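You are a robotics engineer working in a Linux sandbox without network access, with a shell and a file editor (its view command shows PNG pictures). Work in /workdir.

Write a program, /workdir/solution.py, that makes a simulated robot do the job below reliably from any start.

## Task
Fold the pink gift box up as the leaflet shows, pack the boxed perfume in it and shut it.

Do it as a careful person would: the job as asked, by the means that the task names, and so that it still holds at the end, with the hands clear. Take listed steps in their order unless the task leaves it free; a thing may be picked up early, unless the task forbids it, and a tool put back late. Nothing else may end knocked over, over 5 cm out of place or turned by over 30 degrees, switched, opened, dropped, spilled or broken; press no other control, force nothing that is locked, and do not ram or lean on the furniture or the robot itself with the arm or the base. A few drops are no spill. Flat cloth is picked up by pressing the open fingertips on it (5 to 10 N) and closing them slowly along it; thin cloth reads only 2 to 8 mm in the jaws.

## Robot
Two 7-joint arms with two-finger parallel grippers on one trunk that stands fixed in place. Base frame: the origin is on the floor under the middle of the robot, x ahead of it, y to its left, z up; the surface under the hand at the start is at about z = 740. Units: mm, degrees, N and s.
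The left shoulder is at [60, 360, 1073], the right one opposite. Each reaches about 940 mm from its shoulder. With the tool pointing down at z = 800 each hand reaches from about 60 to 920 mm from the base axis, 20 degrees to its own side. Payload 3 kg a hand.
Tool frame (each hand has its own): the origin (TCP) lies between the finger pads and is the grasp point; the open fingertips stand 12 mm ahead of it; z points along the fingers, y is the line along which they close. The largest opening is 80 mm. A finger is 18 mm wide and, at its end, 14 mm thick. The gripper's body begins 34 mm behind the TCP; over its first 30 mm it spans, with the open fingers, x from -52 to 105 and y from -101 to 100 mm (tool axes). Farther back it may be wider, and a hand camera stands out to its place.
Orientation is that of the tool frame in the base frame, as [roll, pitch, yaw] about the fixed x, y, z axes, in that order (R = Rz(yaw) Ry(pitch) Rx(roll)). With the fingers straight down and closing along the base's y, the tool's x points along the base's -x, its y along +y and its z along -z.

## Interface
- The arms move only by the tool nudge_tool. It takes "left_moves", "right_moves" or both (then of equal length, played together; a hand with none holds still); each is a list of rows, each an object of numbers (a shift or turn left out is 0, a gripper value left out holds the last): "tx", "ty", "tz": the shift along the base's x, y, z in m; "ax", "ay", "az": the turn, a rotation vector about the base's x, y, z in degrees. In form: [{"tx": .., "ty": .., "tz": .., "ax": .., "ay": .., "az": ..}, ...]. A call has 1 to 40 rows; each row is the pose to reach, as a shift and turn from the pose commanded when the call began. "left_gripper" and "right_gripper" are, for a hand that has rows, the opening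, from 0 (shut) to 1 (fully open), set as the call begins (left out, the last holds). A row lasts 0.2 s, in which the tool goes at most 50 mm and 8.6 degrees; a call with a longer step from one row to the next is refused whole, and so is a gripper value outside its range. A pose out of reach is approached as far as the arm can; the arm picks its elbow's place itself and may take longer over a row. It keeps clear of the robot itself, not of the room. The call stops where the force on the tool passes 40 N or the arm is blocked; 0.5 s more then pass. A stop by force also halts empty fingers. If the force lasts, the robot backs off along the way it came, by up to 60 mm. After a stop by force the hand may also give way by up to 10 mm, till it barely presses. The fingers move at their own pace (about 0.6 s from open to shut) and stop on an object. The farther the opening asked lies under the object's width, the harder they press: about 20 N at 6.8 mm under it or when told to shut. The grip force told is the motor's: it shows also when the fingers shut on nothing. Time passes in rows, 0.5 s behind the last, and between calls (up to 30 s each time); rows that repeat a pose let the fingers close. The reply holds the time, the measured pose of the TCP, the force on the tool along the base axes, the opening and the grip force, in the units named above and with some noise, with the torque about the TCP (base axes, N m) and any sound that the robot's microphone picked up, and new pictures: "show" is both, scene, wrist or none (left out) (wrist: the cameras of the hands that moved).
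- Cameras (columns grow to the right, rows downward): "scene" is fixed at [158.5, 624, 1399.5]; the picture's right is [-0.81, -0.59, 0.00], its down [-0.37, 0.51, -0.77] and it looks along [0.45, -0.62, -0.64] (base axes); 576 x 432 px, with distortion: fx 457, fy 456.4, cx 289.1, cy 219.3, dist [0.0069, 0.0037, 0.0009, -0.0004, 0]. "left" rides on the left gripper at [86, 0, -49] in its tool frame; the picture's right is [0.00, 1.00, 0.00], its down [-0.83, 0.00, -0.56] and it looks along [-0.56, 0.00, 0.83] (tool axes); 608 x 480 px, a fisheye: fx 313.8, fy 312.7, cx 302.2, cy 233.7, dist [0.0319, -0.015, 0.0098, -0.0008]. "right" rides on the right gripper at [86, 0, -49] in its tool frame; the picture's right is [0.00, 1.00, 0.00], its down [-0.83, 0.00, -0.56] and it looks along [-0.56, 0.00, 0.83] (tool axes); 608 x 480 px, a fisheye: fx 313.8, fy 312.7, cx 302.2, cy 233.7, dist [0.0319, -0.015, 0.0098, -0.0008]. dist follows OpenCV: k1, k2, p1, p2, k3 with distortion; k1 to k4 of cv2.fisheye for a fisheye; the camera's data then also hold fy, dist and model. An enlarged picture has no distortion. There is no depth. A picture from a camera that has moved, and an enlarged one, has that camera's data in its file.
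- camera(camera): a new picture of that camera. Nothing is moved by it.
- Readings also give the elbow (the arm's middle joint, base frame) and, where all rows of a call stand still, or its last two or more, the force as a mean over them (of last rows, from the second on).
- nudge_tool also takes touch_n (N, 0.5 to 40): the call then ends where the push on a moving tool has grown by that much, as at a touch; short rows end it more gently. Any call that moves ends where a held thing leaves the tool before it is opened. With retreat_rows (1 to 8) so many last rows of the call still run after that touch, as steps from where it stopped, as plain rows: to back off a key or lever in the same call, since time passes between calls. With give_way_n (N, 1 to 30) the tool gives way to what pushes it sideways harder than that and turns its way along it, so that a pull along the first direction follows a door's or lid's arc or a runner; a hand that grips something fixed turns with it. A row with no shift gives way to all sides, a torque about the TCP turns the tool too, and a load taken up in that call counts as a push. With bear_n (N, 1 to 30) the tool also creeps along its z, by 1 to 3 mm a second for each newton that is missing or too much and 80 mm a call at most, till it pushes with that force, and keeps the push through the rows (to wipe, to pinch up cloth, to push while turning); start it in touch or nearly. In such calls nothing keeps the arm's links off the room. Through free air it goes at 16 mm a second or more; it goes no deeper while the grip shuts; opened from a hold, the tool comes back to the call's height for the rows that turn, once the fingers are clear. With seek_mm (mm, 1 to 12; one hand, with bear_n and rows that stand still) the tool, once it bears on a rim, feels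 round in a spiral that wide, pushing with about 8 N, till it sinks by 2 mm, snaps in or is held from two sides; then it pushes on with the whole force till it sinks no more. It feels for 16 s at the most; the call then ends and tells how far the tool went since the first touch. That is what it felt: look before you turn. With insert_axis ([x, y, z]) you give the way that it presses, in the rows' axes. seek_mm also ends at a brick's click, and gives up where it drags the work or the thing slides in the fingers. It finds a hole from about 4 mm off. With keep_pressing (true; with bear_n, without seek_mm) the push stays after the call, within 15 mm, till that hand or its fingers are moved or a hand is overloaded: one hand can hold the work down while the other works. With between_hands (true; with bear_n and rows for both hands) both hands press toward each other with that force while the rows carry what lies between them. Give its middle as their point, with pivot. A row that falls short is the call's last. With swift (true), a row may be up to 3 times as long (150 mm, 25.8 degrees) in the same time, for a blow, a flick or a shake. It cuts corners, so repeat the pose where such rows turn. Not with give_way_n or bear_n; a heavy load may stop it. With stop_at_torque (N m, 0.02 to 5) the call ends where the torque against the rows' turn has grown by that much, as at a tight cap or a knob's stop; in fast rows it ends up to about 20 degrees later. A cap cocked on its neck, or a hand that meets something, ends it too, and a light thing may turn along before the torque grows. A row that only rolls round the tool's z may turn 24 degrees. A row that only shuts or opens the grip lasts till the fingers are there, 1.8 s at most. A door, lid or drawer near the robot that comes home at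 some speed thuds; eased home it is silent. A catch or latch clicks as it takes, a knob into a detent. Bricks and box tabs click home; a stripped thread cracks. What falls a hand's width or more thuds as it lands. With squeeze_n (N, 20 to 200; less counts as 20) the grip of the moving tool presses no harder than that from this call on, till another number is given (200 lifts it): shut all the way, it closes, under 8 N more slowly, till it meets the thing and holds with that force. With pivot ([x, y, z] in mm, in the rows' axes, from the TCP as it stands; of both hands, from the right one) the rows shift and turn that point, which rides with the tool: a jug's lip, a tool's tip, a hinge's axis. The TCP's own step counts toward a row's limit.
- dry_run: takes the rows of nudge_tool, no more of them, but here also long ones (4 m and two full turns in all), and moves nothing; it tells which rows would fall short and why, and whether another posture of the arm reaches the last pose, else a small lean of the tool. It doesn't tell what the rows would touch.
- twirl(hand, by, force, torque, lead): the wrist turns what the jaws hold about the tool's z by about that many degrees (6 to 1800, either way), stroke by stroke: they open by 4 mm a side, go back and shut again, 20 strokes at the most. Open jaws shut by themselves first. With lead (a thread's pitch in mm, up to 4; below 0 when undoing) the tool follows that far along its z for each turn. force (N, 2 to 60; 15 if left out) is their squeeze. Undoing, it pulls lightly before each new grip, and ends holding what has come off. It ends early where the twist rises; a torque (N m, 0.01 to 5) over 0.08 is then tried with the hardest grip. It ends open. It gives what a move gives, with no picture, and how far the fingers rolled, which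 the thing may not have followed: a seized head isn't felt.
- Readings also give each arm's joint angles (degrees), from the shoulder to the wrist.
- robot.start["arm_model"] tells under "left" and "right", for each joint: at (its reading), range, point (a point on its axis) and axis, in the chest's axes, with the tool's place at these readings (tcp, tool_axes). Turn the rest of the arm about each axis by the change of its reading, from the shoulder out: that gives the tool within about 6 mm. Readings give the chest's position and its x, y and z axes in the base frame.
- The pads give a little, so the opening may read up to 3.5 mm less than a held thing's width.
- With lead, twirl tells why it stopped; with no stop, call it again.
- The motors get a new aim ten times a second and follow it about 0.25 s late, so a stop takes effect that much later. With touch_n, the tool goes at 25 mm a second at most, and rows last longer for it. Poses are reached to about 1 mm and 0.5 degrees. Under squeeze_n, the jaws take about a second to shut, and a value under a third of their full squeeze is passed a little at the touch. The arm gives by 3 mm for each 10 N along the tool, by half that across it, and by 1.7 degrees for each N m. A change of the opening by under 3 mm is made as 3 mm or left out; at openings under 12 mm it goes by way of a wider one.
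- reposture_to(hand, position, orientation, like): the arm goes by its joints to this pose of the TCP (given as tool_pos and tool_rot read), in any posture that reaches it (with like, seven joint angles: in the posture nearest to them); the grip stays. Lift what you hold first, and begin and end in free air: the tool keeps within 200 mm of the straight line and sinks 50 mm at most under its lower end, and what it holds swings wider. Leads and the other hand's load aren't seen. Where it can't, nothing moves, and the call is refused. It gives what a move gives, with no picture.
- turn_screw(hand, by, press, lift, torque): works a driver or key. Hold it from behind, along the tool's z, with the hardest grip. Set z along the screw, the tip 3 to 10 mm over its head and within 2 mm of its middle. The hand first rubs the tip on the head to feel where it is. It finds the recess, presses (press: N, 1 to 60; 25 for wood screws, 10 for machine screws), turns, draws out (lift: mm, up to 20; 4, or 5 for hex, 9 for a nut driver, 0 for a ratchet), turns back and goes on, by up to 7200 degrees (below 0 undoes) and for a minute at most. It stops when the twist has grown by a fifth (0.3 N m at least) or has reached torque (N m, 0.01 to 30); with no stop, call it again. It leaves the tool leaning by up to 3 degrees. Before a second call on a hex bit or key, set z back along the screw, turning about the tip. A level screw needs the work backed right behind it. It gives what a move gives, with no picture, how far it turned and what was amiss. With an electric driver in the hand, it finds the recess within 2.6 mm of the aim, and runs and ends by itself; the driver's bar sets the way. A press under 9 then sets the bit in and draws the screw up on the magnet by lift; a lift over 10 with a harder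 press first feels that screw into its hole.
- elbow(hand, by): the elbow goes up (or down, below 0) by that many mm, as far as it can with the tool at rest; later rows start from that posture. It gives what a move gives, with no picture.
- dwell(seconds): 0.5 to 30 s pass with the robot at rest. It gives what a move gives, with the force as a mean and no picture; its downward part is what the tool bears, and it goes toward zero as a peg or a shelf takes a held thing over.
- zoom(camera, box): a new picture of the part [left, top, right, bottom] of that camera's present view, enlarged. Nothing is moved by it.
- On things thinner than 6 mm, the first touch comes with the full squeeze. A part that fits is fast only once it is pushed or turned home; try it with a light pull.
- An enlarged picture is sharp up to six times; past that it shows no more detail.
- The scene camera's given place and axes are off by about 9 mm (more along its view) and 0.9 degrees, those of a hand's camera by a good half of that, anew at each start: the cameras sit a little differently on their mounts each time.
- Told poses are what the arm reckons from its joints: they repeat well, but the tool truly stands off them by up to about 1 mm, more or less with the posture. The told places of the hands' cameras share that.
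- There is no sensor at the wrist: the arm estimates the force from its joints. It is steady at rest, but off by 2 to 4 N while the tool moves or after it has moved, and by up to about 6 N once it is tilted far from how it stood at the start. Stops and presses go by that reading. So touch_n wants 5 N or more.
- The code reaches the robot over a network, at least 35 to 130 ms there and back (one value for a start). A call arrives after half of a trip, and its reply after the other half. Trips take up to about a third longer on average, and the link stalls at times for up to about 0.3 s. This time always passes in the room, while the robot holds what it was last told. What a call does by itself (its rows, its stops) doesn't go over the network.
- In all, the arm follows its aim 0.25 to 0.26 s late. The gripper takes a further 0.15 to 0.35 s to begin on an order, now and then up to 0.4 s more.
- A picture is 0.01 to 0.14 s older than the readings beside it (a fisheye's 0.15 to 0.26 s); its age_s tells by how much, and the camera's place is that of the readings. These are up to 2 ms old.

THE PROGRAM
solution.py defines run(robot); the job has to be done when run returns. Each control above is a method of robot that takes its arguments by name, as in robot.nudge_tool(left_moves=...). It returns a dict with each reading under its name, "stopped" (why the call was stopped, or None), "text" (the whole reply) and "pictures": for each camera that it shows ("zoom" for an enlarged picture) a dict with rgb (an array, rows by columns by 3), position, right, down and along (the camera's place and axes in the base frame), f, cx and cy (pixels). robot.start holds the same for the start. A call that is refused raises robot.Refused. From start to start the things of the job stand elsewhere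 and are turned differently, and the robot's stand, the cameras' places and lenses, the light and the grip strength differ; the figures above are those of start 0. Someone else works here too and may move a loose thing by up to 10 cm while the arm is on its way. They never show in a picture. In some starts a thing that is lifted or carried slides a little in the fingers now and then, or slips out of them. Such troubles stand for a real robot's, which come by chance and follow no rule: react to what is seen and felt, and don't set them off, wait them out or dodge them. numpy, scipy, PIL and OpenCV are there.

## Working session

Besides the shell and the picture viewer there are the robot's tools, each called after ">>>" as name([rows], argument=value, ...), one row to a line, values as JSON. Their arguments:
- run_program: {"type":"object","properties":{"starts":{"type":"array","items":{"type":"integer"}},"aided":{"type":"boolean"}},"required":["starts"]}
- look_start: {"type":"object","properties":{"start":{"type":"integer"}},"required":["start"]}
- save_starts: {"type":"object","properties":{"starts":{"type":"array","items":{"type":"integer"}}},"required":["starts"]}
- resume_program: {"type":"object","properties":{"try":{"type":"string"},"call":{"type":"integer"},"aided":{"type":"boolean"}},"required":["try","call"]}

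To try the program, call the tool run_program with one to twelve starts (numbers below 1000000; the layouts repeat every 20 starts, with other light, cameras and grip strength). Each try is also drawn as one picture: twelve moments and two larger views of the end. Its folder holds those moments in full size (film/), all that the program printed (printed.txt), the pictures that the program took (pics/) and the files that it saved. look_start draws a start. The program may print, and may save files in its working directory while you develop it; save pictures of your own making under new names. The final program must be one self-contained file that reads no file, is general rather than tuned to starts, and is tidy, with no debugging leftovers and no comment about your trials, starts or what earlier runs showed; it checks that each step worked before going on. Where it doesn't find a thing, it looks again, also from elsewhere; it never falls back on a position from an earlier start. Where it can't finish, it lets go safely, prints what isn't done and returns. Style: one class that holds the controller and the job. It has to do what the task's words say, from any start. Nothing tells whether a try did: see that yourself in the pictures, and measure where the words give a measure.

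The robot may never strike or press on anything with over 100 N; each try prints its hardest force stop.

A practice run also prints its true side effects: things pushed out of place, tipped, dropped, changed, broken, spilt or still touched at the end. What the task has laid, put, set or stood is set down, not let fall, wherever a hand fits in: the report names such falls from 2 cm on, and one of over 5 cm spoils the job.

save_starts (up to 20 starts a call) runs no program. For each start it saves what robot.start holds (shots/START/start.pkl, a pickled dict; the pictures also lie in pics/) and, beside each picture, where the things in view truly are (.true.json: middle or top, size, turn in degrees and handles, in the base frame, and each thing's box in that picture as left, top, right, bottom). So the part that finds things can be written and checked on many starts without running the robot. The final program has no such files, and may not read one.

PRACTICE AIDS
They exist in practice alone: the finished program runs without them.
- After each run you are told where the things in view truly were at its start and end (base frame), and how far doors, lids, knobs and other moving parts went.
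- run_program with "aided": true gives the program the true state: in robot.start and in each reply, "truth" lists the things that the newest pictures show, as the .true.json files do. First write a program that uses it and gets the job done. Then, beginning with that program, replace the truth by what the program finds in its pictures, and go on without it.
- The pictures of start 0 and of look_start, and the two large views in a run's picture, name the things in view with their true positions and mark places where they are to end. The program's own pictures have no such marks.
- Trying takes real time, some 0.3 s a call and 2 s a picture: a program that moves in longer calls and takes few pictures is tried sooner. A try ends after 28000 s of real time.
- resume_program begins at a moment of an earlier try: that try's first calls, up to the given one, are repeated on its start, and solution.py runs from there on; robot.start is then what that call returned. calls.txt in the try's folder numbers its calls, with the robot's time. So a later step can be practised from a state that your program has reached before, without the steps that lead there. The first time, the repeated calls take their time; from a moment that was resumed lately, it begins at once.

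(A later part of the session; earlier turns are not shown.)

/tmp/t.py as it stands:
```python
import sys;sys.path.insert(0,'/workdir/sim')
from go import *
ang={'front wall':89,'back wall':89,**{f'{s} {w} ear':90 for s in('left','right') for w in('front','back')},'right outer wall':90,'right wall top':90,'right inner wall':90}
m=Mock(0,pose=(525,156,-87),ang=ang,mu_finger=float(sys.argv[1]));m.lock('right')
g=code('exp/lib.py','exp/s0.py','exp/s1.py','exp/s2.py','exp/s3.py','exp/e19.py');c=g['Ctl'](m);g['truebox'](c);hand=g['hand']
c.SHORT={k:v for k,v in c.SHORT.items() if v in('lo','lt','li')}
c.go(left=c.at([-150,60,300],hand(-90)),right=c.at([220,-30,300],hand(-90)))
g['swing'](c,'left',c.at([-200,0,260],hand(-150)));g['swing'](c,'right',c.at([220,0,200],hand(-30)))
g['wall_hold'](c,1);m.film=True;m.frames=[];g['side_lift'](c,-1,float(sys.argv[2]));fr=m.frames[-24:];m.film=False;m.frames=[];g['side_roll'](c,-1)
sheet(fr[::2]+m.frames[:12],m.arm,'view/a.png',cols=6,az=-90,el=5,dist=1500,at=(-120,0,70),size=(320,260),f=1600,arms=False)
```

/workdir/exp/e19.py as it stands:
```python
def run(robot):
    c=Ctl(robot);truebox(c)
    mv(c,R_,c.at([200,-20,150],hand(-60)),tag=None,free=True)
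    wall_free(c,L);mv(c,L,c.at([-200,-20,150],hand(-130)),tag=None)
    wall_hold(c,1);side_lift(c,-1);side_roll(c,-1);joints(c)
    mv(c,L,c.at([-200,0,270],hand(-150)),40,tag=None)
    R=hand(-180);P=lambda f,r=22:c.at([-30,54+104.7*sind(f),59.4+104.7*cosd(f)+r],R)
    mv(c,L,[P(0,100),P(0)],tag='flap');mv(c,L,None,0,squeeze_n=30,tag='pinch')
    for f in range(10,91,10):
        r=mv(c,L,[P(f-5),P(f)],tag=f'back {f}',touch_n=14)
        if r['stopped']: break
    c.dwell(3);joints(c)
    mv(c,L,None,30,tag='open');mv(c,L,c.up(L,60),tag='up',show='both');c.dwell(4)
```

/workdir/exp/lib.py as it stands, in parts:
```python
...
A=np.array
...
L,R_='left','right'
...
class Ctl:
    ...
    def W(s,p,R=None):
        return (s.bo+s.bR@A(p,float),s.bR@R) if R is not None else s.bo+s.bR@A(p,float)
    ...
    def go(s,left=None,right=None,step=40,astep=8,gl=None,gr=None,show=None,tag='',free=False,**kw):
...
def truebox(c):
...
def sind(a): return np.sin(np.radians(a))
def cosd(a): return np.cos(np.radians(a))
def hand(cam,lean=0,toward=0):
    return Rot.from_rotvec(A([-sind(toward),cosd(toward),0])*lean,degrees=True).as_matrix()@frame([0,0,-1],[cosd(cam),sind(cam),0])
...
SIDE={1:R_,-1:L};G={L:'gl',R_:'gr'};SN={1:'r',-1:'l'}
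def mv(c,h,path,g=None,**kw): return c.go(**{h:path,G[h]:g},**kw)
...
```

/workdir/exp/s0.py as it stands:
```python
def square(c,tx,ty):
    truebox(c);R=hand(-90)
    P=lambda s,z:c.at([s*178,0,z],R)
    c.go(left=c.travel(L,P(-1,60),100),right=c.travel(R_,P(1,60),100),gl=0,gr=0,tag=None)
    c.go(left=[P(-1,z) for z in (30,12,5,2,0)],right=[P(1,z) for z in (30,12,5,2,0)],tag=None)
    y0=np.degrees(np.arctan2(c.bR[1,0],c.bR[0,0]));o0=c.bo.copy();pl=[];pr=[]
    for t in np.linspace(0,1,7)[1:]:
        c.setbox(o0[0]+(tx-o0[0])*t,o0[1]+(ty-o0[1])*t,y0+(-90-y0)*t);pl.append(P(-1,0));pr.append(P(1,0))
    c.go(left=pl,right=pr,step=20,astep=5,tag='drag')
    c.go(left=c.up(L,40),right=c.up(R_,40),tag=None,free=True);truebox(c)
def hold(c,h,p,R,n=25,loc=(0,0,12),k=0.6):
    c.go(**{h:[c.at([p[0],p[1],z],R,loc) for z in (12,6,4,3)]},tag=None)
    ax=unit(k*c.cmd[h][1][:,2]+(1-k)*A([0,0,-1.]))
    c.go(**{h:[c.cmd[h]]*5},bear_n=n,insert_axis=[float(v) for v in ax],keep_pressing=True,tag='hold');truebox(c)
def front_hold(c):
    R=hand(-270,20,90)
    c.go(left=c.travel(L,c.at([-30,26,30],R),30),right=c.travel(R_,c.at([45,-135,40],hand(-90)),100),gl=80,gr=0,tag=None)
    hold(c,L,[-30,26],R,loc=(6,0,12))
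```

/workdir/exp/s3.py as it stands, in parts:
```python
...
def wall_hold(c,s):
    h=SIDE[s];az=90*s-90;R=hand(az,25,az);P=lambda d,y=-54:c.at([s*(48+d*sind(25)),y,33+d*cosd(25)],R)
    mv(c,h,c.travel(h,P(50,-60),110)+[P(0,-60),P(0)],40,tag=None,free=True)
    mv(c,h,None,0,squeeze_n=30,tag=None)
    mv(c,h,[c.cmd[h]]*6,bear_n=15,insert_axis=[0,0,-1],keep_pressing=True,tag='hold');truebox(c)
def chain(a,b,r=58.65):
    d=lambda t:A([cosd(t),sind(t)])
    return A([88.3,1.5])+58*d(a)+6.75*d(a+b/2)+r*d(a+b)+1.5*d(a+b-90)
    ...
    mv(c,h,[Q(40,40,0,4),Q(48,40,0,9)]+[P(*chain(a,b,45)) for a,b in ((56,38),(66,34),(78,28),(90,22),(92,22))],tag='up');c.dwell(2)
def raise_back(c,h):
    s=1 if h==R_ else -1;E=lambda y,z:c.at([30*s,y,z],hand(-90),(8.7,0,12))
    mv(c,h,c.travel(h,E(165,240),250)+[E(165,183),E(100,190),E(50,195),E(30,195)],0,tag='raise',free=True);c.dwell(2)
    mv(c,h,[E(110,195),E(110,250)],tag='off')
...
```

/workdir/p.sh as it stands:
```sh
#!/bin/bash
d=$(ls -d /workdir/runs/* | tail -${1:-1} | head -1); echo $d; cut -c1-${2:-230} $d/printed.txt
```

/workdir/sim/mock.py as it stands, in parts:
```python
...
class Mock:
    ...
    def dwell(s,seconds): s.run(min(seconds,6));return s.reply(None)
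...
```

View /workdir/view/a.png

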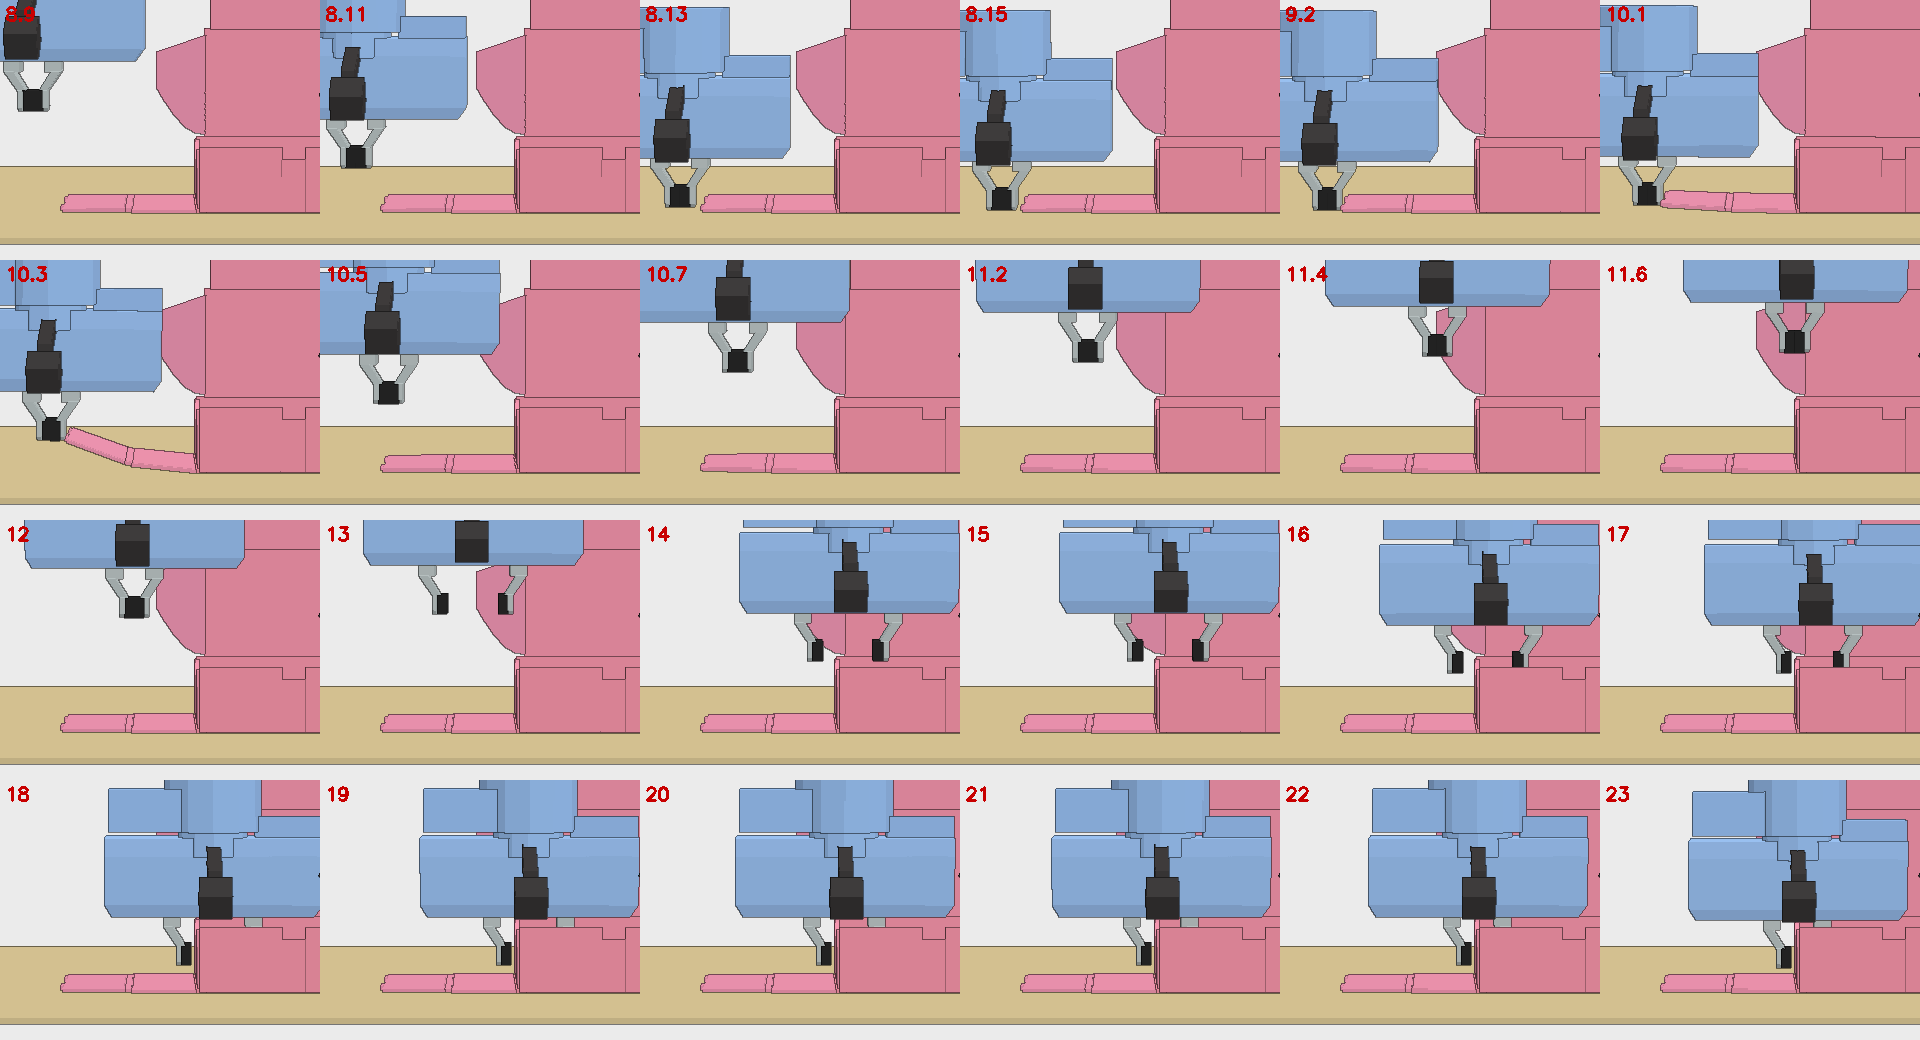

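```bash
cd /workdir; python3 - <<'E'
s=open('exp/s3.py').read()
old=s[s.index("def chain"):s.index("def raise_back")]
new='''def side_lift(c,s):
    h=SIDE[s];o=SIDE[-s];out=90-90*s
    def P(f,tilt=0,lean=30,e=11,r=121.5):
        q=A([176.6+r*cosd(f),1.5+r*sind(f)]);q=A([-88.3+q[0]*cosd(tilt)-q[1]*sind(tilt),q[0]*sind(tilt)+q[1]*cosd(tilt)])-e*A([sind(lean),cosd(lean)])
        return c.at([s*q[0],-15 if lean==0 else -28,q[1]],hand(-90,lean,out),(0,s*13.5,12))
    p0,R0=c.cmd[o];piv=c.W([-88.3*s,0,0])
    def Hd(t):
        r=Rot.from_rotvec(c.bR@A([0,-s*t,0]),degrees=True).as_matrix();return piv+r@(p0-piv),r@R0
    w=P(-5,14,r=145)
    c.go(**{h:c.travel(h,(w[0]+A([0,0,40]),w[1]),110),G[h]:0},tag=None,free=True)
    c.go(**{o:[Hd(t) for t in (3,7,11,14,14)],h:[c.cmd[h],w]},tag='tilt')
    mv(c,h,[P(-5,14,r=123),P(2,14,r=123)],tag='under')
    c.go(**{o:[Hd(t) for t in (11,8,5,2,0,0)],h:[P(f,t) for f,t in ((9,11),(16,8),(23,5),(31,2),(36,0),(36,0))]},tag='down')
    press(c,o)
    mv(c,h,[P(f,0,l,e) for f,l,e in ((44,30,11),(52,30,12),(60,30,13),(68,24,14),(76,17,14),(84,9,14),(92,2,14),(98,0,14))],tag='up');c.dwell(2)
def press(c,h,n=15):
    mv(c,h,[c.cmd[h]]*6,bear_n=n,insert_axis=[0,0,-1],keep_pressing=True,tag='hold');truebox(c)
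'''
s=s.replace(old,new)
s=s.replace("""    mv(c,h,None,0,squeeze_n=30,tag=None)
    mv(c,h,[c.cmd[h]]*6,bear_n=15,insert_axis=[0,0,-1],keep_pressing=True,tag='hold');truebox(c)
def side_lift""","""    mv(c,h,None,0,squeeze_n=40,tag='pinch');truebox(c)
def side_lift""")
open('exp/s3.py','w').write(s)
E
sed -i "s/,float(sys.argv\[2\]));fr=m.frames\[-24:\]/);fr=m.frames[-40:]/; s/fr\[::2\]+m.frames\[:12\]/fr[::3]+m.frames[:10]/; s/at=(-120,0,70),size=(320,260),f=1600/at=(-60,0,90),size=(320,220),f=950/" /tmp/t.py
python3 /tmp/t.py 0.6 | cut -c1-180 >/tmp/o2; sed -n 4,28p /tmp/o2
```

```text
[5] pinch t=12 R p=53,-54,44 e=0.0,-0.0,0.0 F=0,-0,0 o=3 |  | 525,156,741 -87 0
[7] tilt t=17 L p=-238,-28,61 e=-0.0,-0.0,-0.0 F=0,0,0 o=0 R p=65,-54,51 e=-0.0,-0.0,-0.0 F=-0,-0,-0 o=3 |  | 525,153,762 -87 14
[8] under t=18 L p=-213,-28,72 e=-0.0,0.0,-0.0 F=-0,0,-0 o=-0 | lo=2 lt=1 li=1 | 525,153,762 -87 14
[9] down t=20 L p=-199,-28,67 e=-0.7,0.1,0.0 F=-2,0,0 o=-0 R p=54,-54,44 e=0.7,-0.2,0.4 F=2,-1,1 o=3 | lo=24 lt=12 li=11 | 525,156,743 -87 1
[10] hold t=22 R p=53,-54,44 e=0.0,0.0,0.0 F=1,-0,15 o=3 | lo=27 lt=10 li=9 | 525,156,742 -87 0
[11] up t=24 L p=-85,-15,120 e=-0.4,-0.0,0.6 F=-1,-0,2 o=-0 | lo=90 lt=12 li=10 | 525,156,741 -87 0
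[12] dwell t=26 L p=-85,-15,120 e=-0.5,0.1,0.5 F=-2,0,2 o=-0 R p=53,-54,43 e=-0.3,0.0,-0.1 F=-0,-1,15 o=3 | lo=90 lt=11 li=10 | 525,156,742 -87 0
[14] up2 t=29 L p=-127,0,117 e=-0.4,0.0,0.2 F=-1,-0,0 o=48 | lo=85 lt=7 li=6 | 525,156,742 -88 0
[15] over t=30 L p=-76,0,75 e=-0.9,0.0,1.6 F=-3,0,6 o=48 | lo=90 lt=60 li=33 | 526,156,741 -88 0
[16] dwell t=32 L p=-76,0,74 e=-0.9,0.2,1.2 F=-3,1,4 o=48 R p=53,-54,43 e=-0.5,0.2,-0.6 F=-1,0,14 o=3 | lo=90 lt=60 li=33 | 526,156,741 -88 0
    !! {'arms close': (25, 7, 10)}
[17] down t=33 L p=-76,0,64 e=-0.7,0.1,1.6 F=-3,0,5 o=48 | lo=90 lt=77 li=33 | 526,156,741 -88 0
[18] 40 t=34 L p=-71,0,63 e=-0.0,0.2,1.2 F=-0,1,4 o=42 | lo=89 lt=74 li=37 | 526,156,741 -88 0
[19] low t=36 L p=-70,0,33 e=0.1,0.1,0.9 F=1,0,4 o=41 | lo=88 lt=97 li=45 | 526,156,741 -88 0
[20] 32 t=37 L p=-74,0,33 e=0.4,0.1,0.7 F=1,0,2 o=33 | lo=89 lt=98 li=51 | 526,156,741 -88 0
[21] 24 t=38 L p=-78,-0,32 e=0.6,-0.0,0.4 F=2,-0,1 o=25 | lo=89 lt=102 li=56 | 526,156,741 -88 0
[22] 17 t=39 L p=-80,-0,33 e=1.8,-0.4,0.5 F=6,-1,2 o=22 | lo=89 lt=97 li=65 | 526,157,741 -87 0
[23] 11 t=40 L p=-82,-1,33 e=2.7,-0.6,0.6 F=9,-2,2 o=20 | lo=89 lt=91 li=73 | 526,158,742 -87 0
[25] bear 20 t=44 L p=-83,-0,33 e=0.0,0.0,0.0 F=9,-1,20 o=20 | lo=89 lt=90 li=76 | 526,158,741 -87 0
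[26] bear 28 t=46 L p=-82,-0,33 e=0.0,0.0,0.0 F=9,-0,28 o=20 | lo=89 lt=90 li=76 | 526,158,741 -87 0
[27] bear 35 t=49 L p=-83,-0,33 e=0.0,0.0,0.0 F=8,-0,36 o=18 | lo=89 lt=84 li=84 | 526,157,741 -87 0
[28] home t=52 L p=-84,0,33 e=0.0,0.0,0.0 F=3,0,25 o=15 | lo=89 lt=77 li=96 | 526,157,741 -87 0
    !! {'touch left wall top / left body': ''}
[30] out t=54 L p=-85,-0,96 e=-0.9,-0.1,-7.1 F=0,0,0 o=24 | lo=89 lt=76 li=97 | 526,157,742 -87 0
```

```bash
cd /workdir; ./mk.sh exp/lib.py exp/s0.py exp/s1.py exp/s2.py exp/s3.py exp/e19.py; python3 -c "import ast;ast.parse(open('solution.py').read())"; cat exp/e19.py; sed -n '/def wall_hold/,$p' exp/s3.py
```

```text
def run(robot):
    c=Ctl(robot);truebox(c)
    mv(c,R_,c.at([200,-20,150],hand(-60)),tag=None,free=True)
    wall_free(c,L);mv(c,L,c.at([-200,-20,150],hand(-130)),tag=None)
    wall_hold(c,1);side_lift(c,-1);side_roll(c,-1);joints(c)
    mv(c,L,c.at([-200,0,270],hand(-150)),40,tag=None)
    R=hand(-180);P=lambda f,r=22:c.at([-30,54+104.7*sind(f),59.4+104.7*cosd(f)+r],R)
    mv(c,L,[P(0,100),P(0)],tag='flap');mv(c,L,None,0,squeeze_n=30,tag='pinch')
    for f in range(10,91,10):
        r=mv(c,L,[P(f-5),P(f)],tag=f'back {f}',touch_n=14)
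        if r['stopped']: break
    c.dwell(3);joints(c)
    mv(c,L,None,30,tag='open');mv(c,L,c.up(L,60),tag='up',show='both');c.dwell(4)
def wall_hold(c,s):
    h=SIDE[s];az=90*s-90;R=hand(az,25,az);P=lambda d,y=-54:c.at([s*(48+d*sind(25)),y,33+d*cosd(25)],R)
    mv(c,h,c.travel(h,P(50,-60),110)+[P(0,-60),P(0)],40,tag=None,free=True)
    mv(c,h,None,0,squeeze_n=40,tag='pinch');truebox(c)
def side_lift(c,s):
    h=SIDE[s];o=SIDE[-s];out=90-90*s
    def P(f,tilt=0,lean=30,e=11,r=121.5):
        q=A([176.6+r*cosd(f),1.5+r*sind(f)]);q=A([-88.3+q[0]*cosd(tilt)-q[1]*sind(tilt),q[0]*sind(tilt)+q[1]*cosd(tilt)])-e*A([sind(lean),cosd(lean)])
        return c.at([s*q[0],-15 if lean==0 else -28,q[1]],hand(-90,lean,out),(0,s*13.5,12))
    p0,R0=c.cmd[o];piv=c.W([-88.3*s,0,0])
    def Hd(t):
        r=Rot.from_rotvec(c.bR@A([0,-s*t,0]),degrees=True).as_matrix();return piv+r@(p0-piv),r@R0
    w=P(-5,14,r=145)
    c.go(**{h:c.travel(h,(w[0]+A([0,0,40]),w[1]),110),G[h]:0},tag=None,free=True)
    c.go(**{o:[Hd(t) for t in (3,7,11,14,14)],h:[c.cmd[h],w]},tag='tilt')
    mv(c,h,[P(-5,14,r=123),P(2,14,r=123)],tag='under')
    c.go(**{o:[Hd(t) for t in (11,8,5,2,0,0)],h:[P(f,t) for f,t in ((9,11),(16,8),(23,5),(31,2),(36,0),(36,0))]},tag='down')
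    press(c,o)
    mv(c,h,[P(f,0,l,e) for f,l,e in ((44,30,11),(52,30,12),(60,30,13),(68,24,14),(76,17,14),(84,9,14),(92,2,14),(98,0,14))],tag='up');c.dwell(2)
def press(c,h,n=15):
    mv(c,h,[c.cmd[h]]*6,bear_n=n,insert_axis=[0,0,-1],keep_pressing=True,tag='hold');truebox(c)
def raise_back(c,h):
    s=1 if h==R_ else -1;E=lambda y,z:c.at([30*s,y,z],hand(-90),(8.7,0,12))
    mv(c,h,c.travel(h,E(165,240),250)+[E(165,183),E(100,190),E(50,195),E(30,195)],0,tag='raise',free=True);c.dwell(2)
    mv(c,h,[E(110,195),E(110,250)],tag='off')
def side_roll(c,s):
    h=SIDE[s];R=hand(-90);g=48;n=SN[s];a=angs(c)
    P=lambda u,z,g=g:c.at([s*u,0,z],R,(0,s*(g/2+13.5),12))
    mv(c,h,[P(100,102,0),P(130,102,0)],tag=None);mv(c,h,[c.cmd[h]]*3+[P(89,105)],g,tag='up2')
    mv(c,h,[P(88.3+1.5*cosd(f)-r*sind(f),59.5+r*cosd(f)+1.5*sind(f)) for f,r in zip(range(15,91,15),(47,48,49,50,51,51))],tag='over');c.dwell(2)
    mv(c,h,[P(37.3,50)],tag='down')
    T=lambda g,z:c.at([s*(90.5-g/2),0,z],R)
    mv(c,h,[T(40,50)]*3,40,tag='40');mv(c,h,[T(40,z) for z in (40,30,20)],tag='low')
    for g in (32,24,17,11): mv(c,h,[T(g,20)]*3,g,tag=str(g))
    mv(c,h,[T(11,17)]*2,tag=None)
    for n in (20,28,35):
        r=mv(c,h,[c.cmd[h]]*8,bear_n=n,tag=f'bear {n}')
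        if r.get('heard'): break
    mv(c,h,[c.cmd[h]]*8,bear_n=25,tag='home')
    mv(c,h,[c.cmd[h]]*4,24,tag=None);mv(c,h,c.up(h,70),tag='out',free=True)
def wall_free(c,h):
    s=1 if h==R_ else -1
    mv(c,h,[c.cmd[h]]*4,30,tag=None,free=True);mv(c,h,(c.cmd[h][0]+c.bR@A([s*25,-4,60]),c.cmd[h][1]),tag=None,free=True)
```

>>> resume_program(try="028_start0", call=126, aided=true)

```text
start 0: the program crashed; ended at 322 s after 28 calls; force stops 0; side effects: gift box front is still touched; gift box left side is still touched; gift box left roll is still touched; picture: runs/029_start0/film.png
truly, at the start (base frame, mm): pink gift box middle [532.0, 153.0, 741.0], turned -80.0 degrees; boxed perfume middle [581.0, -165.0, 756.0], turned 160.0 degrees; pink gift box inside top [536.0, 154.0, 743.0], turned -80.0 degrees; pink gift box left wall top middle [505.0, 301.0, 741.0], turned to 0.0 degrees (shut 90.0, open 0.0); pink gift box left outer wall middle [511.0, 269.0, 741.0], turned to -0.0 degrees (shut 90.0, open 0.0); pink gift box left front ear middle [432.0, 245.0, 741.0], turned to -0.0 degrees (shut 90.0, open 0.0); pink gift box left inner wall middle [499.0, 332.0, 741.0], turned to 0.0 degrees (shut 90.0, open 0.0); pink gift box left back ear middle [593.0, 275.0, 741.0], turned to 0.0 degrees (shut 90.0, open 0.0); pink gift box front wall middle [451.0, 138.0, 741.0], turned to 0.0 degrees (shut 90.0, open 0.0); pink gift box back wall middle [614.0, 168.0, 741.0], turned to -0.0 degrees (shut 90.0, open 0.0); pink gift box left lid wing middle [677.0, 280.0, 741.0], turned to 0.0 degrees (shut 90.0, open 0.0); pink gift box lid middle [694.0, 183.0, 741.0], turned to -0.0 degrees (shut 90.0, open 0.0); pink gift box right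 front ear middle [472.0, 32.0, 741.0], turned to -0.0 degrees (shut 90.0, open 0.0); pink gift box right outer wall middle [553.0, 38.0, 741.0], turned to -0.0 degrees (shut 90.0, open 0.0); pink gift box right back ear middle [632.0, 61.0, 741.0], turned to 0.0 degrees (shut 90.0, open 0.0); pink gift box right wall top middle [559.0, 6.0, 741.0], turned to 0.0 degrees (shut 90.0, open 0.0)
truly, at the end (base frame, mm): pink gift box middle [527.0, 156.0, 741.0], turned -87.0 degrees; pink gift box left outer wall middle [523.0, 244.0, 771.0], turned to 90.1 degrees (shut 90.0, open 0.0); pink gift box left inner wall middle [523.0, 237.0, 773.0], turned to 108.3 degrees (shut 90.0, open 0.0); pink gift box left front ear middle [492.0, 239.0, 769.0], turned to 89.7 degrees (shut 90.0, open 0.0); pink gift box left back ear middle [554.0, 242.0, 770.0], turned to 89.7 degrees (shut 90.0, open 0.0); pink gift box left wall top middle [523.0, 241.0, 801.0], turned to 69.9 degrees (shut 90.0, open 0.0); pink gift box front wall middle [473.0, 153.0, 770.0], turned to 89.6 degrees (shut 90.0, open 0.0); pink gift box right inner wall middle [531.0, 75.0, 771.0], turned to 89.7 degrees (shut 90.0, open 0.0); pink gift box right wall top middle [531.0, 71.0, 800.0], turned to 89.6 degrees (shut 90.0, open 0.0); pink gift box right outer wall middle [531.0, 67.0, 771.0], turned to 89.5 degrees (shut 90.0, open 0.0); pink gift box right back ear middle [562.0, 72.0, 770.0], turned to 89.5 degrees (shut 90.0, open 0.0); pink gift box back wall middle [582.0, 158.0, 771.0], turned to 88.1 degrees (shut 90.0, open 0.0); pink gift box left lid wing middle [579.0, 257.0, 853.0], turned to 0.0 degrees (shut 90.0, open 0.0); pink gift box lid middle [584.0, 158.0, 852.0], turned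 to 0.9 degrees (shut 90.0, open 0.0); pink gift box right lid wing middle [588.0, 60.0, 853.0], turned to 0.0 degrees (shut 90.0, open 0.0); gift box leaflet middle [905.0, 214.0, 873.0], turned -71.0 degrees
truly, parts that move: pink gift box left wall top turns from 90 (shut) to 0 (open) degrees: 0 at the start, -0.2 to 99 on the way, 69.9 at the end; pink gift box left outer wall turns from 90 (shut) to 0 (open) degrees: -0 at the start, -0 to 90.4 on the way, 90.1 at the end; pink gift box left front ear turns from 90 (shut) to 0 (open) degrees: -0 at the start, -0 to 90 on the way, 89.7 at the end; pink gift box left inner wall turns from 90 (shut) to 0 (open) degrees: 0 at the start, 0 to 108.7 on the way, 108.3 at the end; pink gift box left back ear turns from 90 (shut) to 0 (open) degrees: 0 at the start, 0 to 90 on the way, 89.7 at the end; pink gift box front wall turns from 90 (shut) to 0 (open) degrees: 0 at the start, 0 to 90 on the way, 89.6 at the end; pink gift box back wall turns from 90 (shut) to 0 (open) degrees: -0 at the start, -0 to 88.1 on the way, 88.1 at the end; pink gift box left lid wing turns from 90 (shut) to 0 (open) degrees: 0 at the start, 0 to 0 on the way, 0 at the end
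,1,2 o=48 | F=90 B=88 lfe=90 rfe=90 lbe=90 rbe=89 lo=90 ro=90 lt=98 rt=90 li=10 ri=90 | 527,155,741 -88 0
[19] 40 t=309 L p=-70,-0,62 e=0.7,-0.2,-0.1 F=1,-0,2 o=40 | F=90 B=88 lfe=90 rfe=90 lbe=90 rbe=89 lo=90 ro=90 lt=98 rt=90 li=10 ri=90 | 527,155,741 -88 0
[20] low t=310 L p=-70,-0,32 e=0.6,-0.5,0.1 F=2,0,2 o=40 | F=90 B=88 lfe=90 rfe=90 lbe=90 rbe=89 lo=90 ro=90 lt=99 rt=90 li=43 ri=90 | 527,155,741 -88 0
[21] 32 t=312 L p=-75,-0,32 e=-0.1,-0.3,-0.1 F=-1,1,0 o=30 | F=90 B=88 lfe=90 rfe=90 lbe=90 rbe=89 lo=90 ro=90 lt=99 rt=90 li=54 ri=90 | 527,155,742 -87 0
[22] 24 t=313 L p=-77,-0,32 e=0.0,0.0,0.0 F=1,0,0 o=25 STOP stopped in row 3 (left hand): the held thing left the tool | F=90 B=88 lfe=90 rfe=90 lbe=90 rbe=90 lo=90 ro=90 lt=98 rt=90 li=60 ri=90 | 527,155,742 -87 0
[23] 17 t=315 L p=-81,-0,32 e=0.9,-0.4,0.4 F=5,0,2 o=19 | F=90 B=88 lfe=89 rfe=90 lbe=89 rbe=90 lo=89 ro=90 lt=83 rt=90 li=84 ri=90 | 527,155,741 -87 0
[24] 11 t=316 L p=-86,-0,33 e=0.0,0.0,0.0 F=1,1,0 o=14 STOP stopped in row 3 (left hand): the held thing left the tool | F=90 B=88 lfe=90 rfe=90 lbe=90 rbe=90 lo=90 ro=90 lt=70 rt=90 li=109 ri=90 | 527,156,742 -87 0
[26] bear 20 t=320 L p=-85,0,29 e=0.0,0.0,0.0 F=-4,-5,20 o=12 | F=90 B=88 lfe=90 rfe=90 lbe=90 rbe=90 lo=90 ro=90 lt=70 rt=90 li=108 ri=90 | 527,156,741 -87 0
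[27] bear 28 t=322 L p=-84,0,29 e=0.0,0.0,0.0 F=-5,-6,28 o=12 | F=90 B=88 lfe=90 rfe=90 lbe=90 rbe=90 lo=90 ro=90 lt=70 rt=90 li=108 ri=90 | 527,156,741 -87 0
Traceback (most recent call last):
  File "solution.py", line 332, in run
    wall_hold(c,1);side_lift(c,-1);side_roll(c,-1);joints(c)
                                   ~~~~~~~~~^^^^^^
  File "solution.py", line 321, in side_roll
    r=mv(c,h,[c.cmd[h]]*8,bear_n=n,tag=f'bear {n}')
  File "solution.py", line 158, in mv
    def mv(c,h,path,g=None,**kw): return c.go(**{h:path,G[h]:g},**kw)
                                         ~~~~^^^^^^^^^^^^^^^^^^^^^^^^
  File "solution.py", line 68, in go
    r=s.note(s.robot.nudge_tool(**a));s.n+=1
             ~~~~~~~~~~~~~~~~~~^^^^^
Refused: 35 is not a number from 1 to 30
```

```bash
cd /workdir; ./p.sh 1 200 | head -22; tail -4 runs/029_start0/calls.txt; sed -n 108,120p runs/027_start0/printed.txt | cut -c1-200; tail -12 runs/027_start0/printed.txt | cut -c1-190
```

```text
/workdir/runs/029_start0
[6] pinch t=286 R p=53,-53,44 e=0.1,0.5,-0.1 F=-0,-2,-1 o=3 | F=90 B=88 LID=1 lfe=84 rfe=90 lbe=83 rbe=89 ro=90 rt=90 ri=90 | 526,155,742 -87 0
[8] tilt t=291 L p=-238,-29,61 e=0.4,-0.8,-0.4 F=-1,1,-1 o=0 R p=64,-53,52 e=0.7,0.8,1.1 F=-2,-1,-2 o=3 | F=90 B=88 LID=1 lfe=84 rfe=90 rbe=90 lo=1 ro=90 rt=90 ri=90 | 526,152,764 -87 14
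[9] under t=292 L p=-212,-28,72 e=0.7,-0.5,-0.5 F=-0,0,-2 o=0 | F=90 B=88 LID=1 lfe=84 rfe=90 rbe=90 lo=2 ro=90 lt=1 rt=90 ri=90 | 526,152,764 -87 14
[10] down t=294 L p=-198,-28,67 e=0.3,-0.2,-0.1 F=-3,-0,-2 o=0 R p=53,-54,44 e=0.8,0.3,0.2 F=2,-1,-1 o=3 | F=90 B=88 lfe=84 rfe=90 lbe=83 rbe=90 lo=26 ro=90 lt=11 rt=90 li=10 ri=90 | 526,154,742 -87 0
[11] hold t=295 R p=52,-53,44 e=0.0,0.0,0.0 F=3,-4,13 o=3 | F=90 B=88 lfe=84 rfe=90 lbe=83 rbe=90 lo=27 ro=90 lt=10 rt=90 li=10 ri=90 | 526,155,742 -87 0
[12] up t=298 L p=-84,-15,120 e=1.2,-0.3,0.1 F=0,-1,2 o=0 | F=90 LID=1 lfe=90 rfe=90 lbe=90 rbe=90 lo=90 ro=90 lt=12 rt=90 li=10 ri=90 | 527,155,741 -88 0
[13] dwell t=300 L p=-84,-15,120 e=0.5,-0.1,0.3 F=1,1,2 o=0 R p=52,-54,44 e=-0.1,0.1,0.0 F=2,-2,15 o=3 | F=90 LID=1 lfe=90 rfe=90 lbe=90 rbe=89 lo=90 ro=90 lt=11 rt=90 li=10 ri=90 | 527,155,742 -88 0
[15] up2 t=303 L p=-126,-0,116 e=0.6,-0.1,-0.5 F=-1,2,0 o=48 | F=90 B=88 lfe=89 rfe=90 lbe=89 rbe=89 lo=87 ro=90 lt=5 rt=90 li=4 ri=90 | 527,155,742 -88 0
[16] over t=305 L p=-74,0,74 e=0.6,0.0,0.7 F=0,1,3 o=48 | F=90 LID=1 lfe=90 rfe=90 lbe=90 rbe=89 lo=90 ro=90 lt=80 rt=90 li=11 ri=90 | 527,155,741 -88 0
[17] dwell t=308 L p=-74,-0,73 e=0.6,-0.1,0.4 F=1,1,3 o=48 R p=52,-54,44 e=-0.1,0.1,-0.1 F=2,-2,14 o=3 | F=90 LID=1 lfe=90 rfe=90 lbe=90 rbe=89 lo=90 ro=90 lt=80 rt=90 li=10 ri=90 | 527,155,742 -88 0
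[18] down t=308 L p=-74,-0,62 e=0.6,-0.5,-0.1 F=1,1,2 o=48 | F=90 B=88 lfe=90 rfe=90 lbe=90 rbe=89 lo=90 ro=90 lt=98 rt=90 li=10 ri=90 | 527,155,741 -88 0
[19] 40 t=309 L p=-70,-0,62 e=0.7,-0.2,-0.1 F=1,-0,2 o=40 | F=90 B=88 lfe=90 rfe=90 lbe=90 rbe=89 lo=90 ro=90 lt=98 rt=90 li=10 ri=90 | 527,155,741 -88 0
[20] low t=310 L p=-70,-0,32 e=0.6,-0.5,0.1 F=2,0,2 o=40 | F=90 B=88 lfe=90 rfe=90 lbe=90 rbe=89 lo=90 ro=90 lt=99 rt=90 li=43 ri=90 | 527,155,741 -88 0
[21] 32 t=312 L p=-75,-0,32 e=-0.1,-0.3,-0.1 F=-1,1,0 o=30 | F=90 B=88 lfe=90 rfe=90 lbe=90 rbe=89 lo=90 ro=90 lt=99 rt=90 li=54 ri=90 | 527,155,742 -87 0
[22] 24 t=313 L p=-77,-0,32 e=0.0,0.0,0.0 F=1,0,0 o=25 STOP stopped in row 3 (left hand): the held thing left the tool | F=90 B=88 lfe=90 rfe=90 lbe=90 rbe=90 lo=90 ro=90 lt=98 rt=90 li=60 ri=90 | 527
[23] 17 t=315 L p=-81,-0,32 e=0.9,-0.4,0.4 F=5,0,2 o=19 | F=90 B=88 lfe=89 rfe=90 lbe=89 rbe=90 lo=89 ro=90 lt=83 rt=90 li=84 ri=90 | 527,155,741 -87 0
[24] 11 t=316 L p=-86,-0,33 e=0.0,0.0,0.0 F=1,1,0 o=14 STOP stopped in row 3 (left hand): the held thing left the tool | F=90 B=88 lfe=90 rfe=90 lbe=90 rbe=90 lo=90 ro=90 lt=70 rt=90 li=109 ri=90 | 52
[26] bear 20 t=320 L p=-85,0,29 e=0.0,0.0,0.0 F=-4,-5,20 o=12 | F=90 B=88 lfe=90 rfe=90 lbe=90 rbe=90 lo=90 ro=90 lt=70 rt=90 li=108 ri=90 | 527,156,741 -87 0
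[27] bear 28 t=322 L p=-84,0,29 e=0.0,0.0,0.0 F=-5,-6,28 o=12 | F=90 B=88 lfe=90 rfe=90 lbe=90 rbe=90 lo=90 ro=90 lt=70 rt=90 li=108 ri=90 | 527,156,741 -87 0
Traceback (most recent call last):
150 316.5 s nudge_tool
151 317.5 s nudge_tool
152 319.6 s nudge_tool
153 321.8 s nudge_tool
[66] dwell t=248 L p=-52,-54,40 e=-0.3,1.0,-0.4 F=-2,-3,15 o=3 R p=75,0,74 e=0.1,0.2,1.0 F=0,1,2 o=48 | F=90 B=82 LID=1 lfe=84 rfe=90 lbe=83 rbe=90 ro=90 rt=68 ri=24 | 525,156,741 -87 0
[67] down t=249 R p=75,-0,64 e=0.2,-0.0,1.7 F=1,0,5 o=48 | F=90 B=82 LID=1 lfe=84 rfe=90 lbe=83 rbe=90 ro=90 rt=75 ri=35 | 525,156,741 -87 0
[68] 40 t=250 R p=71,-0,63 e=0.1,-0.1,1.1 F=2,1,2 o=41 | F=90 B=82 LID=1 lfe=84 rfe=89 lbe=83 rbe=89 ro=89 rt=79 ri=31 | 525,156,742 -87 0
[69] low t=252 R p=71,0,32 e=0.4,0.3,0.4 F=-2,1,2 o=41 | F=90 B=83 LID=1 lfe=84 rfe=89 lbe=83 rbe=89 ro=89 rt=86 ri=58 | 525,156,742 -87 0
[70] 32 t=253 R p=75,-0,33 e=0.9,-0.0,0.7 F=1,-2,1 o=31 | F=90 B=83 LID=1 lfe=84 rfe=89 lbe=83 rbe=90 ro=89 rt=87 ri=66 | 525,156,742 -87 0
[71] 24 t=254 R p=78,0,33 e=-0.5,0.2,1.1 F=-0,0,1 o=26 | F=90 B=84 LID=1 lfe=84 rfe=89 lbe=83 rbe=89 lo=1 ro=89 rt=88 ri=71 | 525,156,742 -87 0
[72] 17 t=255 R p=82,-0,32 e=0.0,-0.4,0.1 F=-2,-3,-1 o=18 | F=90 B=84 LID=1 lfe=84 rfe=89 lbe=83 rbe=89 lo=1 ro=89 rt=81 ri=87 | 525,155,741 -87 0
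[73] 11 t=256 R p=86,-0,32 e=0.0,0.0,0.0 F=1,-4,0 o=10 STOP stopped in row 3 (right hand): the held thing left the tool | F=90 B=84 LID=1 lfe=84 rfe=90 lbe=83 rbe=90 lo=1 ro=90 rt=70 ri=108 
[74] squeeze t=258 R p=86,0,32 e=0.9,0.5,0.0 F=2,0,1 o=9 | F=90 B=84 LID=1 lfe=84 rfe=90 lbe=83 rbe=90 lo=1 ro=90 rt=69 ri=111 | 525,155,742 -87 0
[75] dwell t=262 L p=-51,-54,39 e=0.6,1.3,-1.0 F=-1,-1,14 o=3 R p=86,0,32 e=0.9,0.4,0.0 F=2,-0,1 o=9 | F=90 B=84 LID=1 lfe=84 rfe=90 lbe=83 rbe=90 lo=1 ro=90 rt=69 ri=111 | 525,155,742 -87 0
[76] open t=263 R p=85,-0,32 e=-0.3,-0.2,0.2 F=0,-1,1 o=24 | F=90 B=84 LID=1 lfe=84 rfe=89 lbe=83 rbe=89 lo=1 ro=89 rt=69 ri=99 | 525,155,742 -87 0
[77] out t=264 R p=85,-0,92 e=0.0,-0.1,0.0 F=-0,1,0 o=24 | F=90 B=83 LID=1 lfe=84 rfe=86 lbe=83 rbe=84 lo=1 ro=51 rt=48 ri=64 | 525,155,742 -87 0
```

```bash
cd /workdir; python3 - <<'E'
s=open('exp/s3.py').read()
old=s[s.index("    for n in (20,28,35):"):s.index("def wall_free")]
new='''    mv(c,h,[c.cmd[h]]*6,bear_n=22,tag='palm');latch(c,h)
def latch(c,h):
    for k in range(3):
        r=mv(c,h,[c.cmd[h]]*10,0,bear_n=28,squeeze_n=20+15*k,tag='close')
        r2=mv(c,h,[c.cmd[h]]*10,13,bear_n=26,tag='home')
        if r.get('heard') or r2.get('heard'): break
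    mv(c,h,[c.cmd[h]]*4,24,tag=None);mv(c,h,c.up(h,70),tag='out',free=True)
'''
s=s.replace(old,new);open('exp/s3.py','w').write(s)
s=open('exp/e19.py').read()
a=s.index("    mv(c,R_,c.at([200");b=s.index("    mv(c,L,c.at([-200,0,270]")
open('exp/e20.py','w').write(s[:a]+"    latch(c,L);c.SHORT={k:v for k,v in c.SHORT.items() if v in('F','B','LID','TUCK','lw','rw')}\n"+s[b:].replace(",touch_n=14",""))
E
./mk.sh exp/lib.py exp/s0.py exp/s1.py exp/s2.py exp/s3.py exp/e20.py; cat exp/e20.py
```

```text
def run(robot):
    c=Ctl(robot);truebox(c)
    latch(c,L);c.SHORT={k:v for k,v in c.SHORT.items() if v in('F','B','LID','TUCK','lw','rw')}
    mv(c,L,c.at([-200,0,270],hand(-150)),40,tag=None)
    R=hand(-180);P=lambda f,r=22:c.at([-30,54+104.7*sind(f),59.4+104.7*cosd(f)+r],R)
    mv(c,L,[P(0,100),P(0)],tag='flap');mv(c,L,None,0,squeeze_n=30,tag='pinch')
    for f in range(10,91,10):
        r=mv(c,L,[P(f-5),P(f)],tag=f'back {f}')
        if r['stopped']: break
    c.dwell(3);joints(c)
    mv(c,L,None,30,tag='open');mv(c,L,c.up(L,60),tag='up',show='both');c.dwell(4)
```

>>> resume_program(try="029_start0", call=152, aided=true)

```text
start 0: the program ran to its end; ended at 354 s after 20 calls; force stops 0; side effects: gift box front is still touched; gift box flap is still touched; picture: runs/030_start0/film.png
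truly, at the start (base frame, mm): pink gift box middle [532.0, 153.0, 741.0], turned -80.0 degrees; boxed perfume middle [581.0, -165.0, 756.0], turned 160.0 degrees; pink gift box inside top [536.0, 154.0, 743.0], turned -80.0 degrees; pink gift box left wall top middle [505.0, 301.0, 741.0], turned to 0.0 degrees (shut 90.0, open 0.0); pink gift box left outer wall middle [511.0, 269.0, 741.0], turned to -0.0 degrees (shut 90.0, open 0.0); pink gift box left front ear middle [432.0, 245.0, 741.0], turned to -0.0 degrees (shut 90.0, open 0.0); pink gift box left inner wall middle [499.0, 332.0, 741.0], turned to 0.0 degrees (shut 90.0, open 0.0); pink gift box left back ear middle [593.0, 275.0, 741.0], turned to 0.0 degrees (shut 90.0, open 0.0); pink gift box front wall middle [451.0, 138.0, 741.0], turned to 0.0 degrees (shut 90.0, open 0.0); pink gift box back wall middle [614.0, 168.0, 741.0], turned to -0.0 degrees (shut 90.0, open 0.0); pink gift box left lid wing middle [677.0, 280.0, 741.0], turned to 0.0 degrees (shut 90.0, open 0.0); pink gift box lid middle [694.0, 183.0, 741.0], turned to -0.0 degrees (shut 90.0, open 0.0); pink gift box right front ear middle [472.0, 32.0, 741.0], turned to -0.0 degrees (shut 90.0, open 0.0); pink gift box right outer wall middle [553.0, 38.0, 741.0], turned to -0.0 degrees (shut 90.0, open 0.0); pink gift box right back ear middle [632.0, 61.0, 741.0], turned to 0.0 degrees (shut 90.0, open 0.0); pink gift box right wall top middle [559.0, 6.0, 741.0], turned to 0.0 degrees (shut 90.0, open 0.0)
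truly, at the end (base frame, mm): pink gift box middle [527.0, 155.0, 742.0], turned -87.0 degrees; boxed perfume middle [581.0, -165.0, 756.0], turned 160.0 degrees; pink gift box inside top [531.0, 156.0, 743.0], turned -87.0 degrees; pink gift box tuck flap middle [673.0, 162.0, 885.0], turned to 42.2 degrees (shut 90.0, open 0.0); pink gift box front wall middle [473.0, 153.0, 770.0], turned to 89.9 degrees (shut 90.0, open 0.0); pink gift box right inner wall middle [531.0, 74.0, 771.0], turned to 89.7 degrees (shut 90.0, open 0.0); pink gift box right wall top middle [531.0, 70.0, 800.0], turned to 89.5 degrees (shut 90.0, open 0.0); pink gift box right outer wall middle [531.0, 67.0, 771.0], turned to 89.5 degrees (shut 90.0, open 0.0); pink gift box lid middle [625.0, 160.0, 830.0], turned to -53.6 degrees (shut 90.0, open 0.0); pink gift box left lid wing middle [621.0, 258.0, 830.0], turned to -0.0 degrees (shut 90.0, open 0.0); pink gift box back wall middle [582.0, 158.0, 771.0], turned to 88.8 degrees (shut 90.0, open 0.0); pink gift box left inner wall middle [523.0, 237.0, 771.0], turned to 88.4 degrees (shut 90.0, open 0.0); pink gift box left wall top middle [523.0, 241.0, 799.0], turned to 90.9 degrees (shut 90.0, open 0.0); pink gift box left outer wall middle [523.0, 244.0, 771.0], turned to 89.5 degrees (shut 90.0, open 0.0); pink gift box right lid wing middle [630.0, 62.0, 830.0], turned to 0.0 degrees (shut 90.0, open 0.0); gift box leaflet middle [905.0, 214.0, 873.0], turned -71.0 degrees
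truly, parts that move: pink gift box left wall top turns from 90 (shut) to 0 (open) degrees: 0 at the start, -0.2 to 99 on the way, 90.9 at the end; pink gift box left outer wall turns from 90 (shut) to 0 (open) degrees: -0 at the start, -0 to 90.5 on the way, 89.5 at the end; pink gift box left front ear turns from 90 (shut) to 0 (open) degrees: -0 at the start, -0 to 90.1 on the way, 89.5 at the end; pink gift box left inner wall turns from 90 (shut) to 0 (open) degrees: 0 at the start, 0 to 108.7 on the way, 88.4 at the end; pink gift box left back ear turns from 90 (shut) to 0 (open) degrees: 0 at the start, 0 to 90.1 on the way, 89.5 at the end; pink gift box front wall turns from 90 (shut) to 0 (open) degrees: 0 at the start, 0 to 90 on the way, 89.9 at the end; pink gift box back wall turns from 90 (shut) to 0 (open) degrees: -0 at the start, -0 to 89.4 on the way, 88.8 at the end; pink gift box left lid wing turns from 90 (shut) to 0 (open) degrees: 0 at the start, 0 to 0 on the way, -0 at the end
[1] close t=323 L p=-85,-0,28 e=0.0,0.0,0.0 F=-5,-3,28 o=10 heard=click, click | F=90 B=89 LID=1 lfe=90 rfe=90 lbe=90 rbe=90 lo=90 ro=90 lt=81 rt=90 li=99 ri=90 | 527,156,741 -87 0
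[2] home t=325 L p=-84,-0,27 e=0.0,0.0,0.0 F=-6,-5,25 o=13 | F=90 B=89 LID=1 lfe=90 rfe=90 lbe=90 rbe=90 lo=90 ro=90 lt=91 rt=90 li=89 ri=90 | 527,156,741 -87 0
  OFF left [-0.9  0.1 -9.3] 0 
[4] out t=328 L p=-84,-1,88 e=-0.1,-0.9,-9.3 F=-1,2,0 o=24 | F=90 B=89 LID=1 lfe=90 rfe=90 lbe=90 rbe=90 lo=90 ro=90 lt=91 rt=90 li=88 ri=90 | 527,156,742 -87 0
[6] flap t=333 L p=-30,54,198 e=0.1,0.3,-0.1 F=0,1,-0 o=40 | F=90 B=89 LID=1 TUCK=-4 | 527,156,742 -87 0
[7] pinch t=335 L p=-30,54,198 e=0.0,-0.1,0.1 F=1,0,-0 o=3 | F=90 B=89 LID=1 TUCK=-1 | 527,156,741 -87 0
[8] back 10 t=336 L p=-30,73,197 e=0.0,0.6,0.4 F=-1,-2,3 o=3 | F=90 B=88 LID=-7 TUCK=8 | 527,156,741 -87 0
[9] back 20 t=337 L p=-30,90,193 e=0.1,-0.0,1.6 F=1,-2,6 o=3 | F=90 B=86 LID=-13 TUCK=15 | 527,156,741 -87 0
[10] back 30 t=338 L p=-30,107,187 e=-0.2,0.4,2.8 F=0,-1,9 o=3 | F=90 B=85 LID=-22 TUCK=25 | 527,156,741 -87 0
[11] back 40 t=339 L p=-30,122,176 e=-0.1,0.7,2.8 F=0,1,8 o=3 | F=90 B=86 LID=-34 TUCK=36 | 527,156,741 -87 0
[12] back 50 t=340 L p=-30,135,163 e=-0.4,0.8,2.3 F=1,2,8 o=3 | F=90 B=88 LID=-46 TUCK=47 | 527,156,741 -87 0
[13] back 60 t=341 L p=-30,146,148 e=-0.3,1.3,1.8 F=1,2,6 o=3 | F=90 B=88 LID=-57 TUCK=58 | 527,156,741 -87 0
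[14] back 70 t=342 L p=-30,154,130 e=-0.4,1.3,1.3 F=1,3,4 o=3 | F=90 B=88 LID=-68 TUCK=68 | 527,156,741 -87 0
[15] back 80 t=343 L p=-30,159,112 e=-0.4,1.5,0.6 F=1,2,4 o=3 | F=90 B=88 LID=-78 TUCK=79 | 527,156,741 -87 0
[16] back 90 t=344 L p=-30,160,94 e=-0.4,0.9,0.9 F=0,3,5 o=3 | F=90 B=89 LID=-88 TUCK=89 | 527,156,741 -87 0
[17] dwell t=347 L p=-30,159,94 e=-0.4,0.6,0.7 F=-0,3,4 o=3 R p=52,-54,43 e=0.2,0.2,-0.4 F=1,-3,14 o=3 | F=90 B=89 LID=-89 TUCK=89 | 527,156,741 -87 0
   q l -38,63,65,100,-65,64,-37 sw=54 r -19,72,61,114,-80,32,-7 sw=60
[18] open t=349 L p=-31,159,93 e=-0.5,0.7,0.0 F=1,1,3 o=30 | F=90 B=89 LID=-77 TUCK=51 | 527,156,741 -87 0
[19] up t=350 L p=-30,159,154 e=-0.1,0.2,0.4 F=-0,-1,0 o=30 | F=90 B=89 LID=-54 TUCK=42 | 527,155,742 -87 0
[20] dwell t=354 L p=-30,159,153 e=0.1,-0.1,-0.4 F=-0,-0,0 o=30 R p=53,-54,43 e=0.6,0.3,-0.6 F=2,-1,14 o=3 | F=90 B=89 LID=-54 TUCK=42 | 527,155,742 -87 0
```

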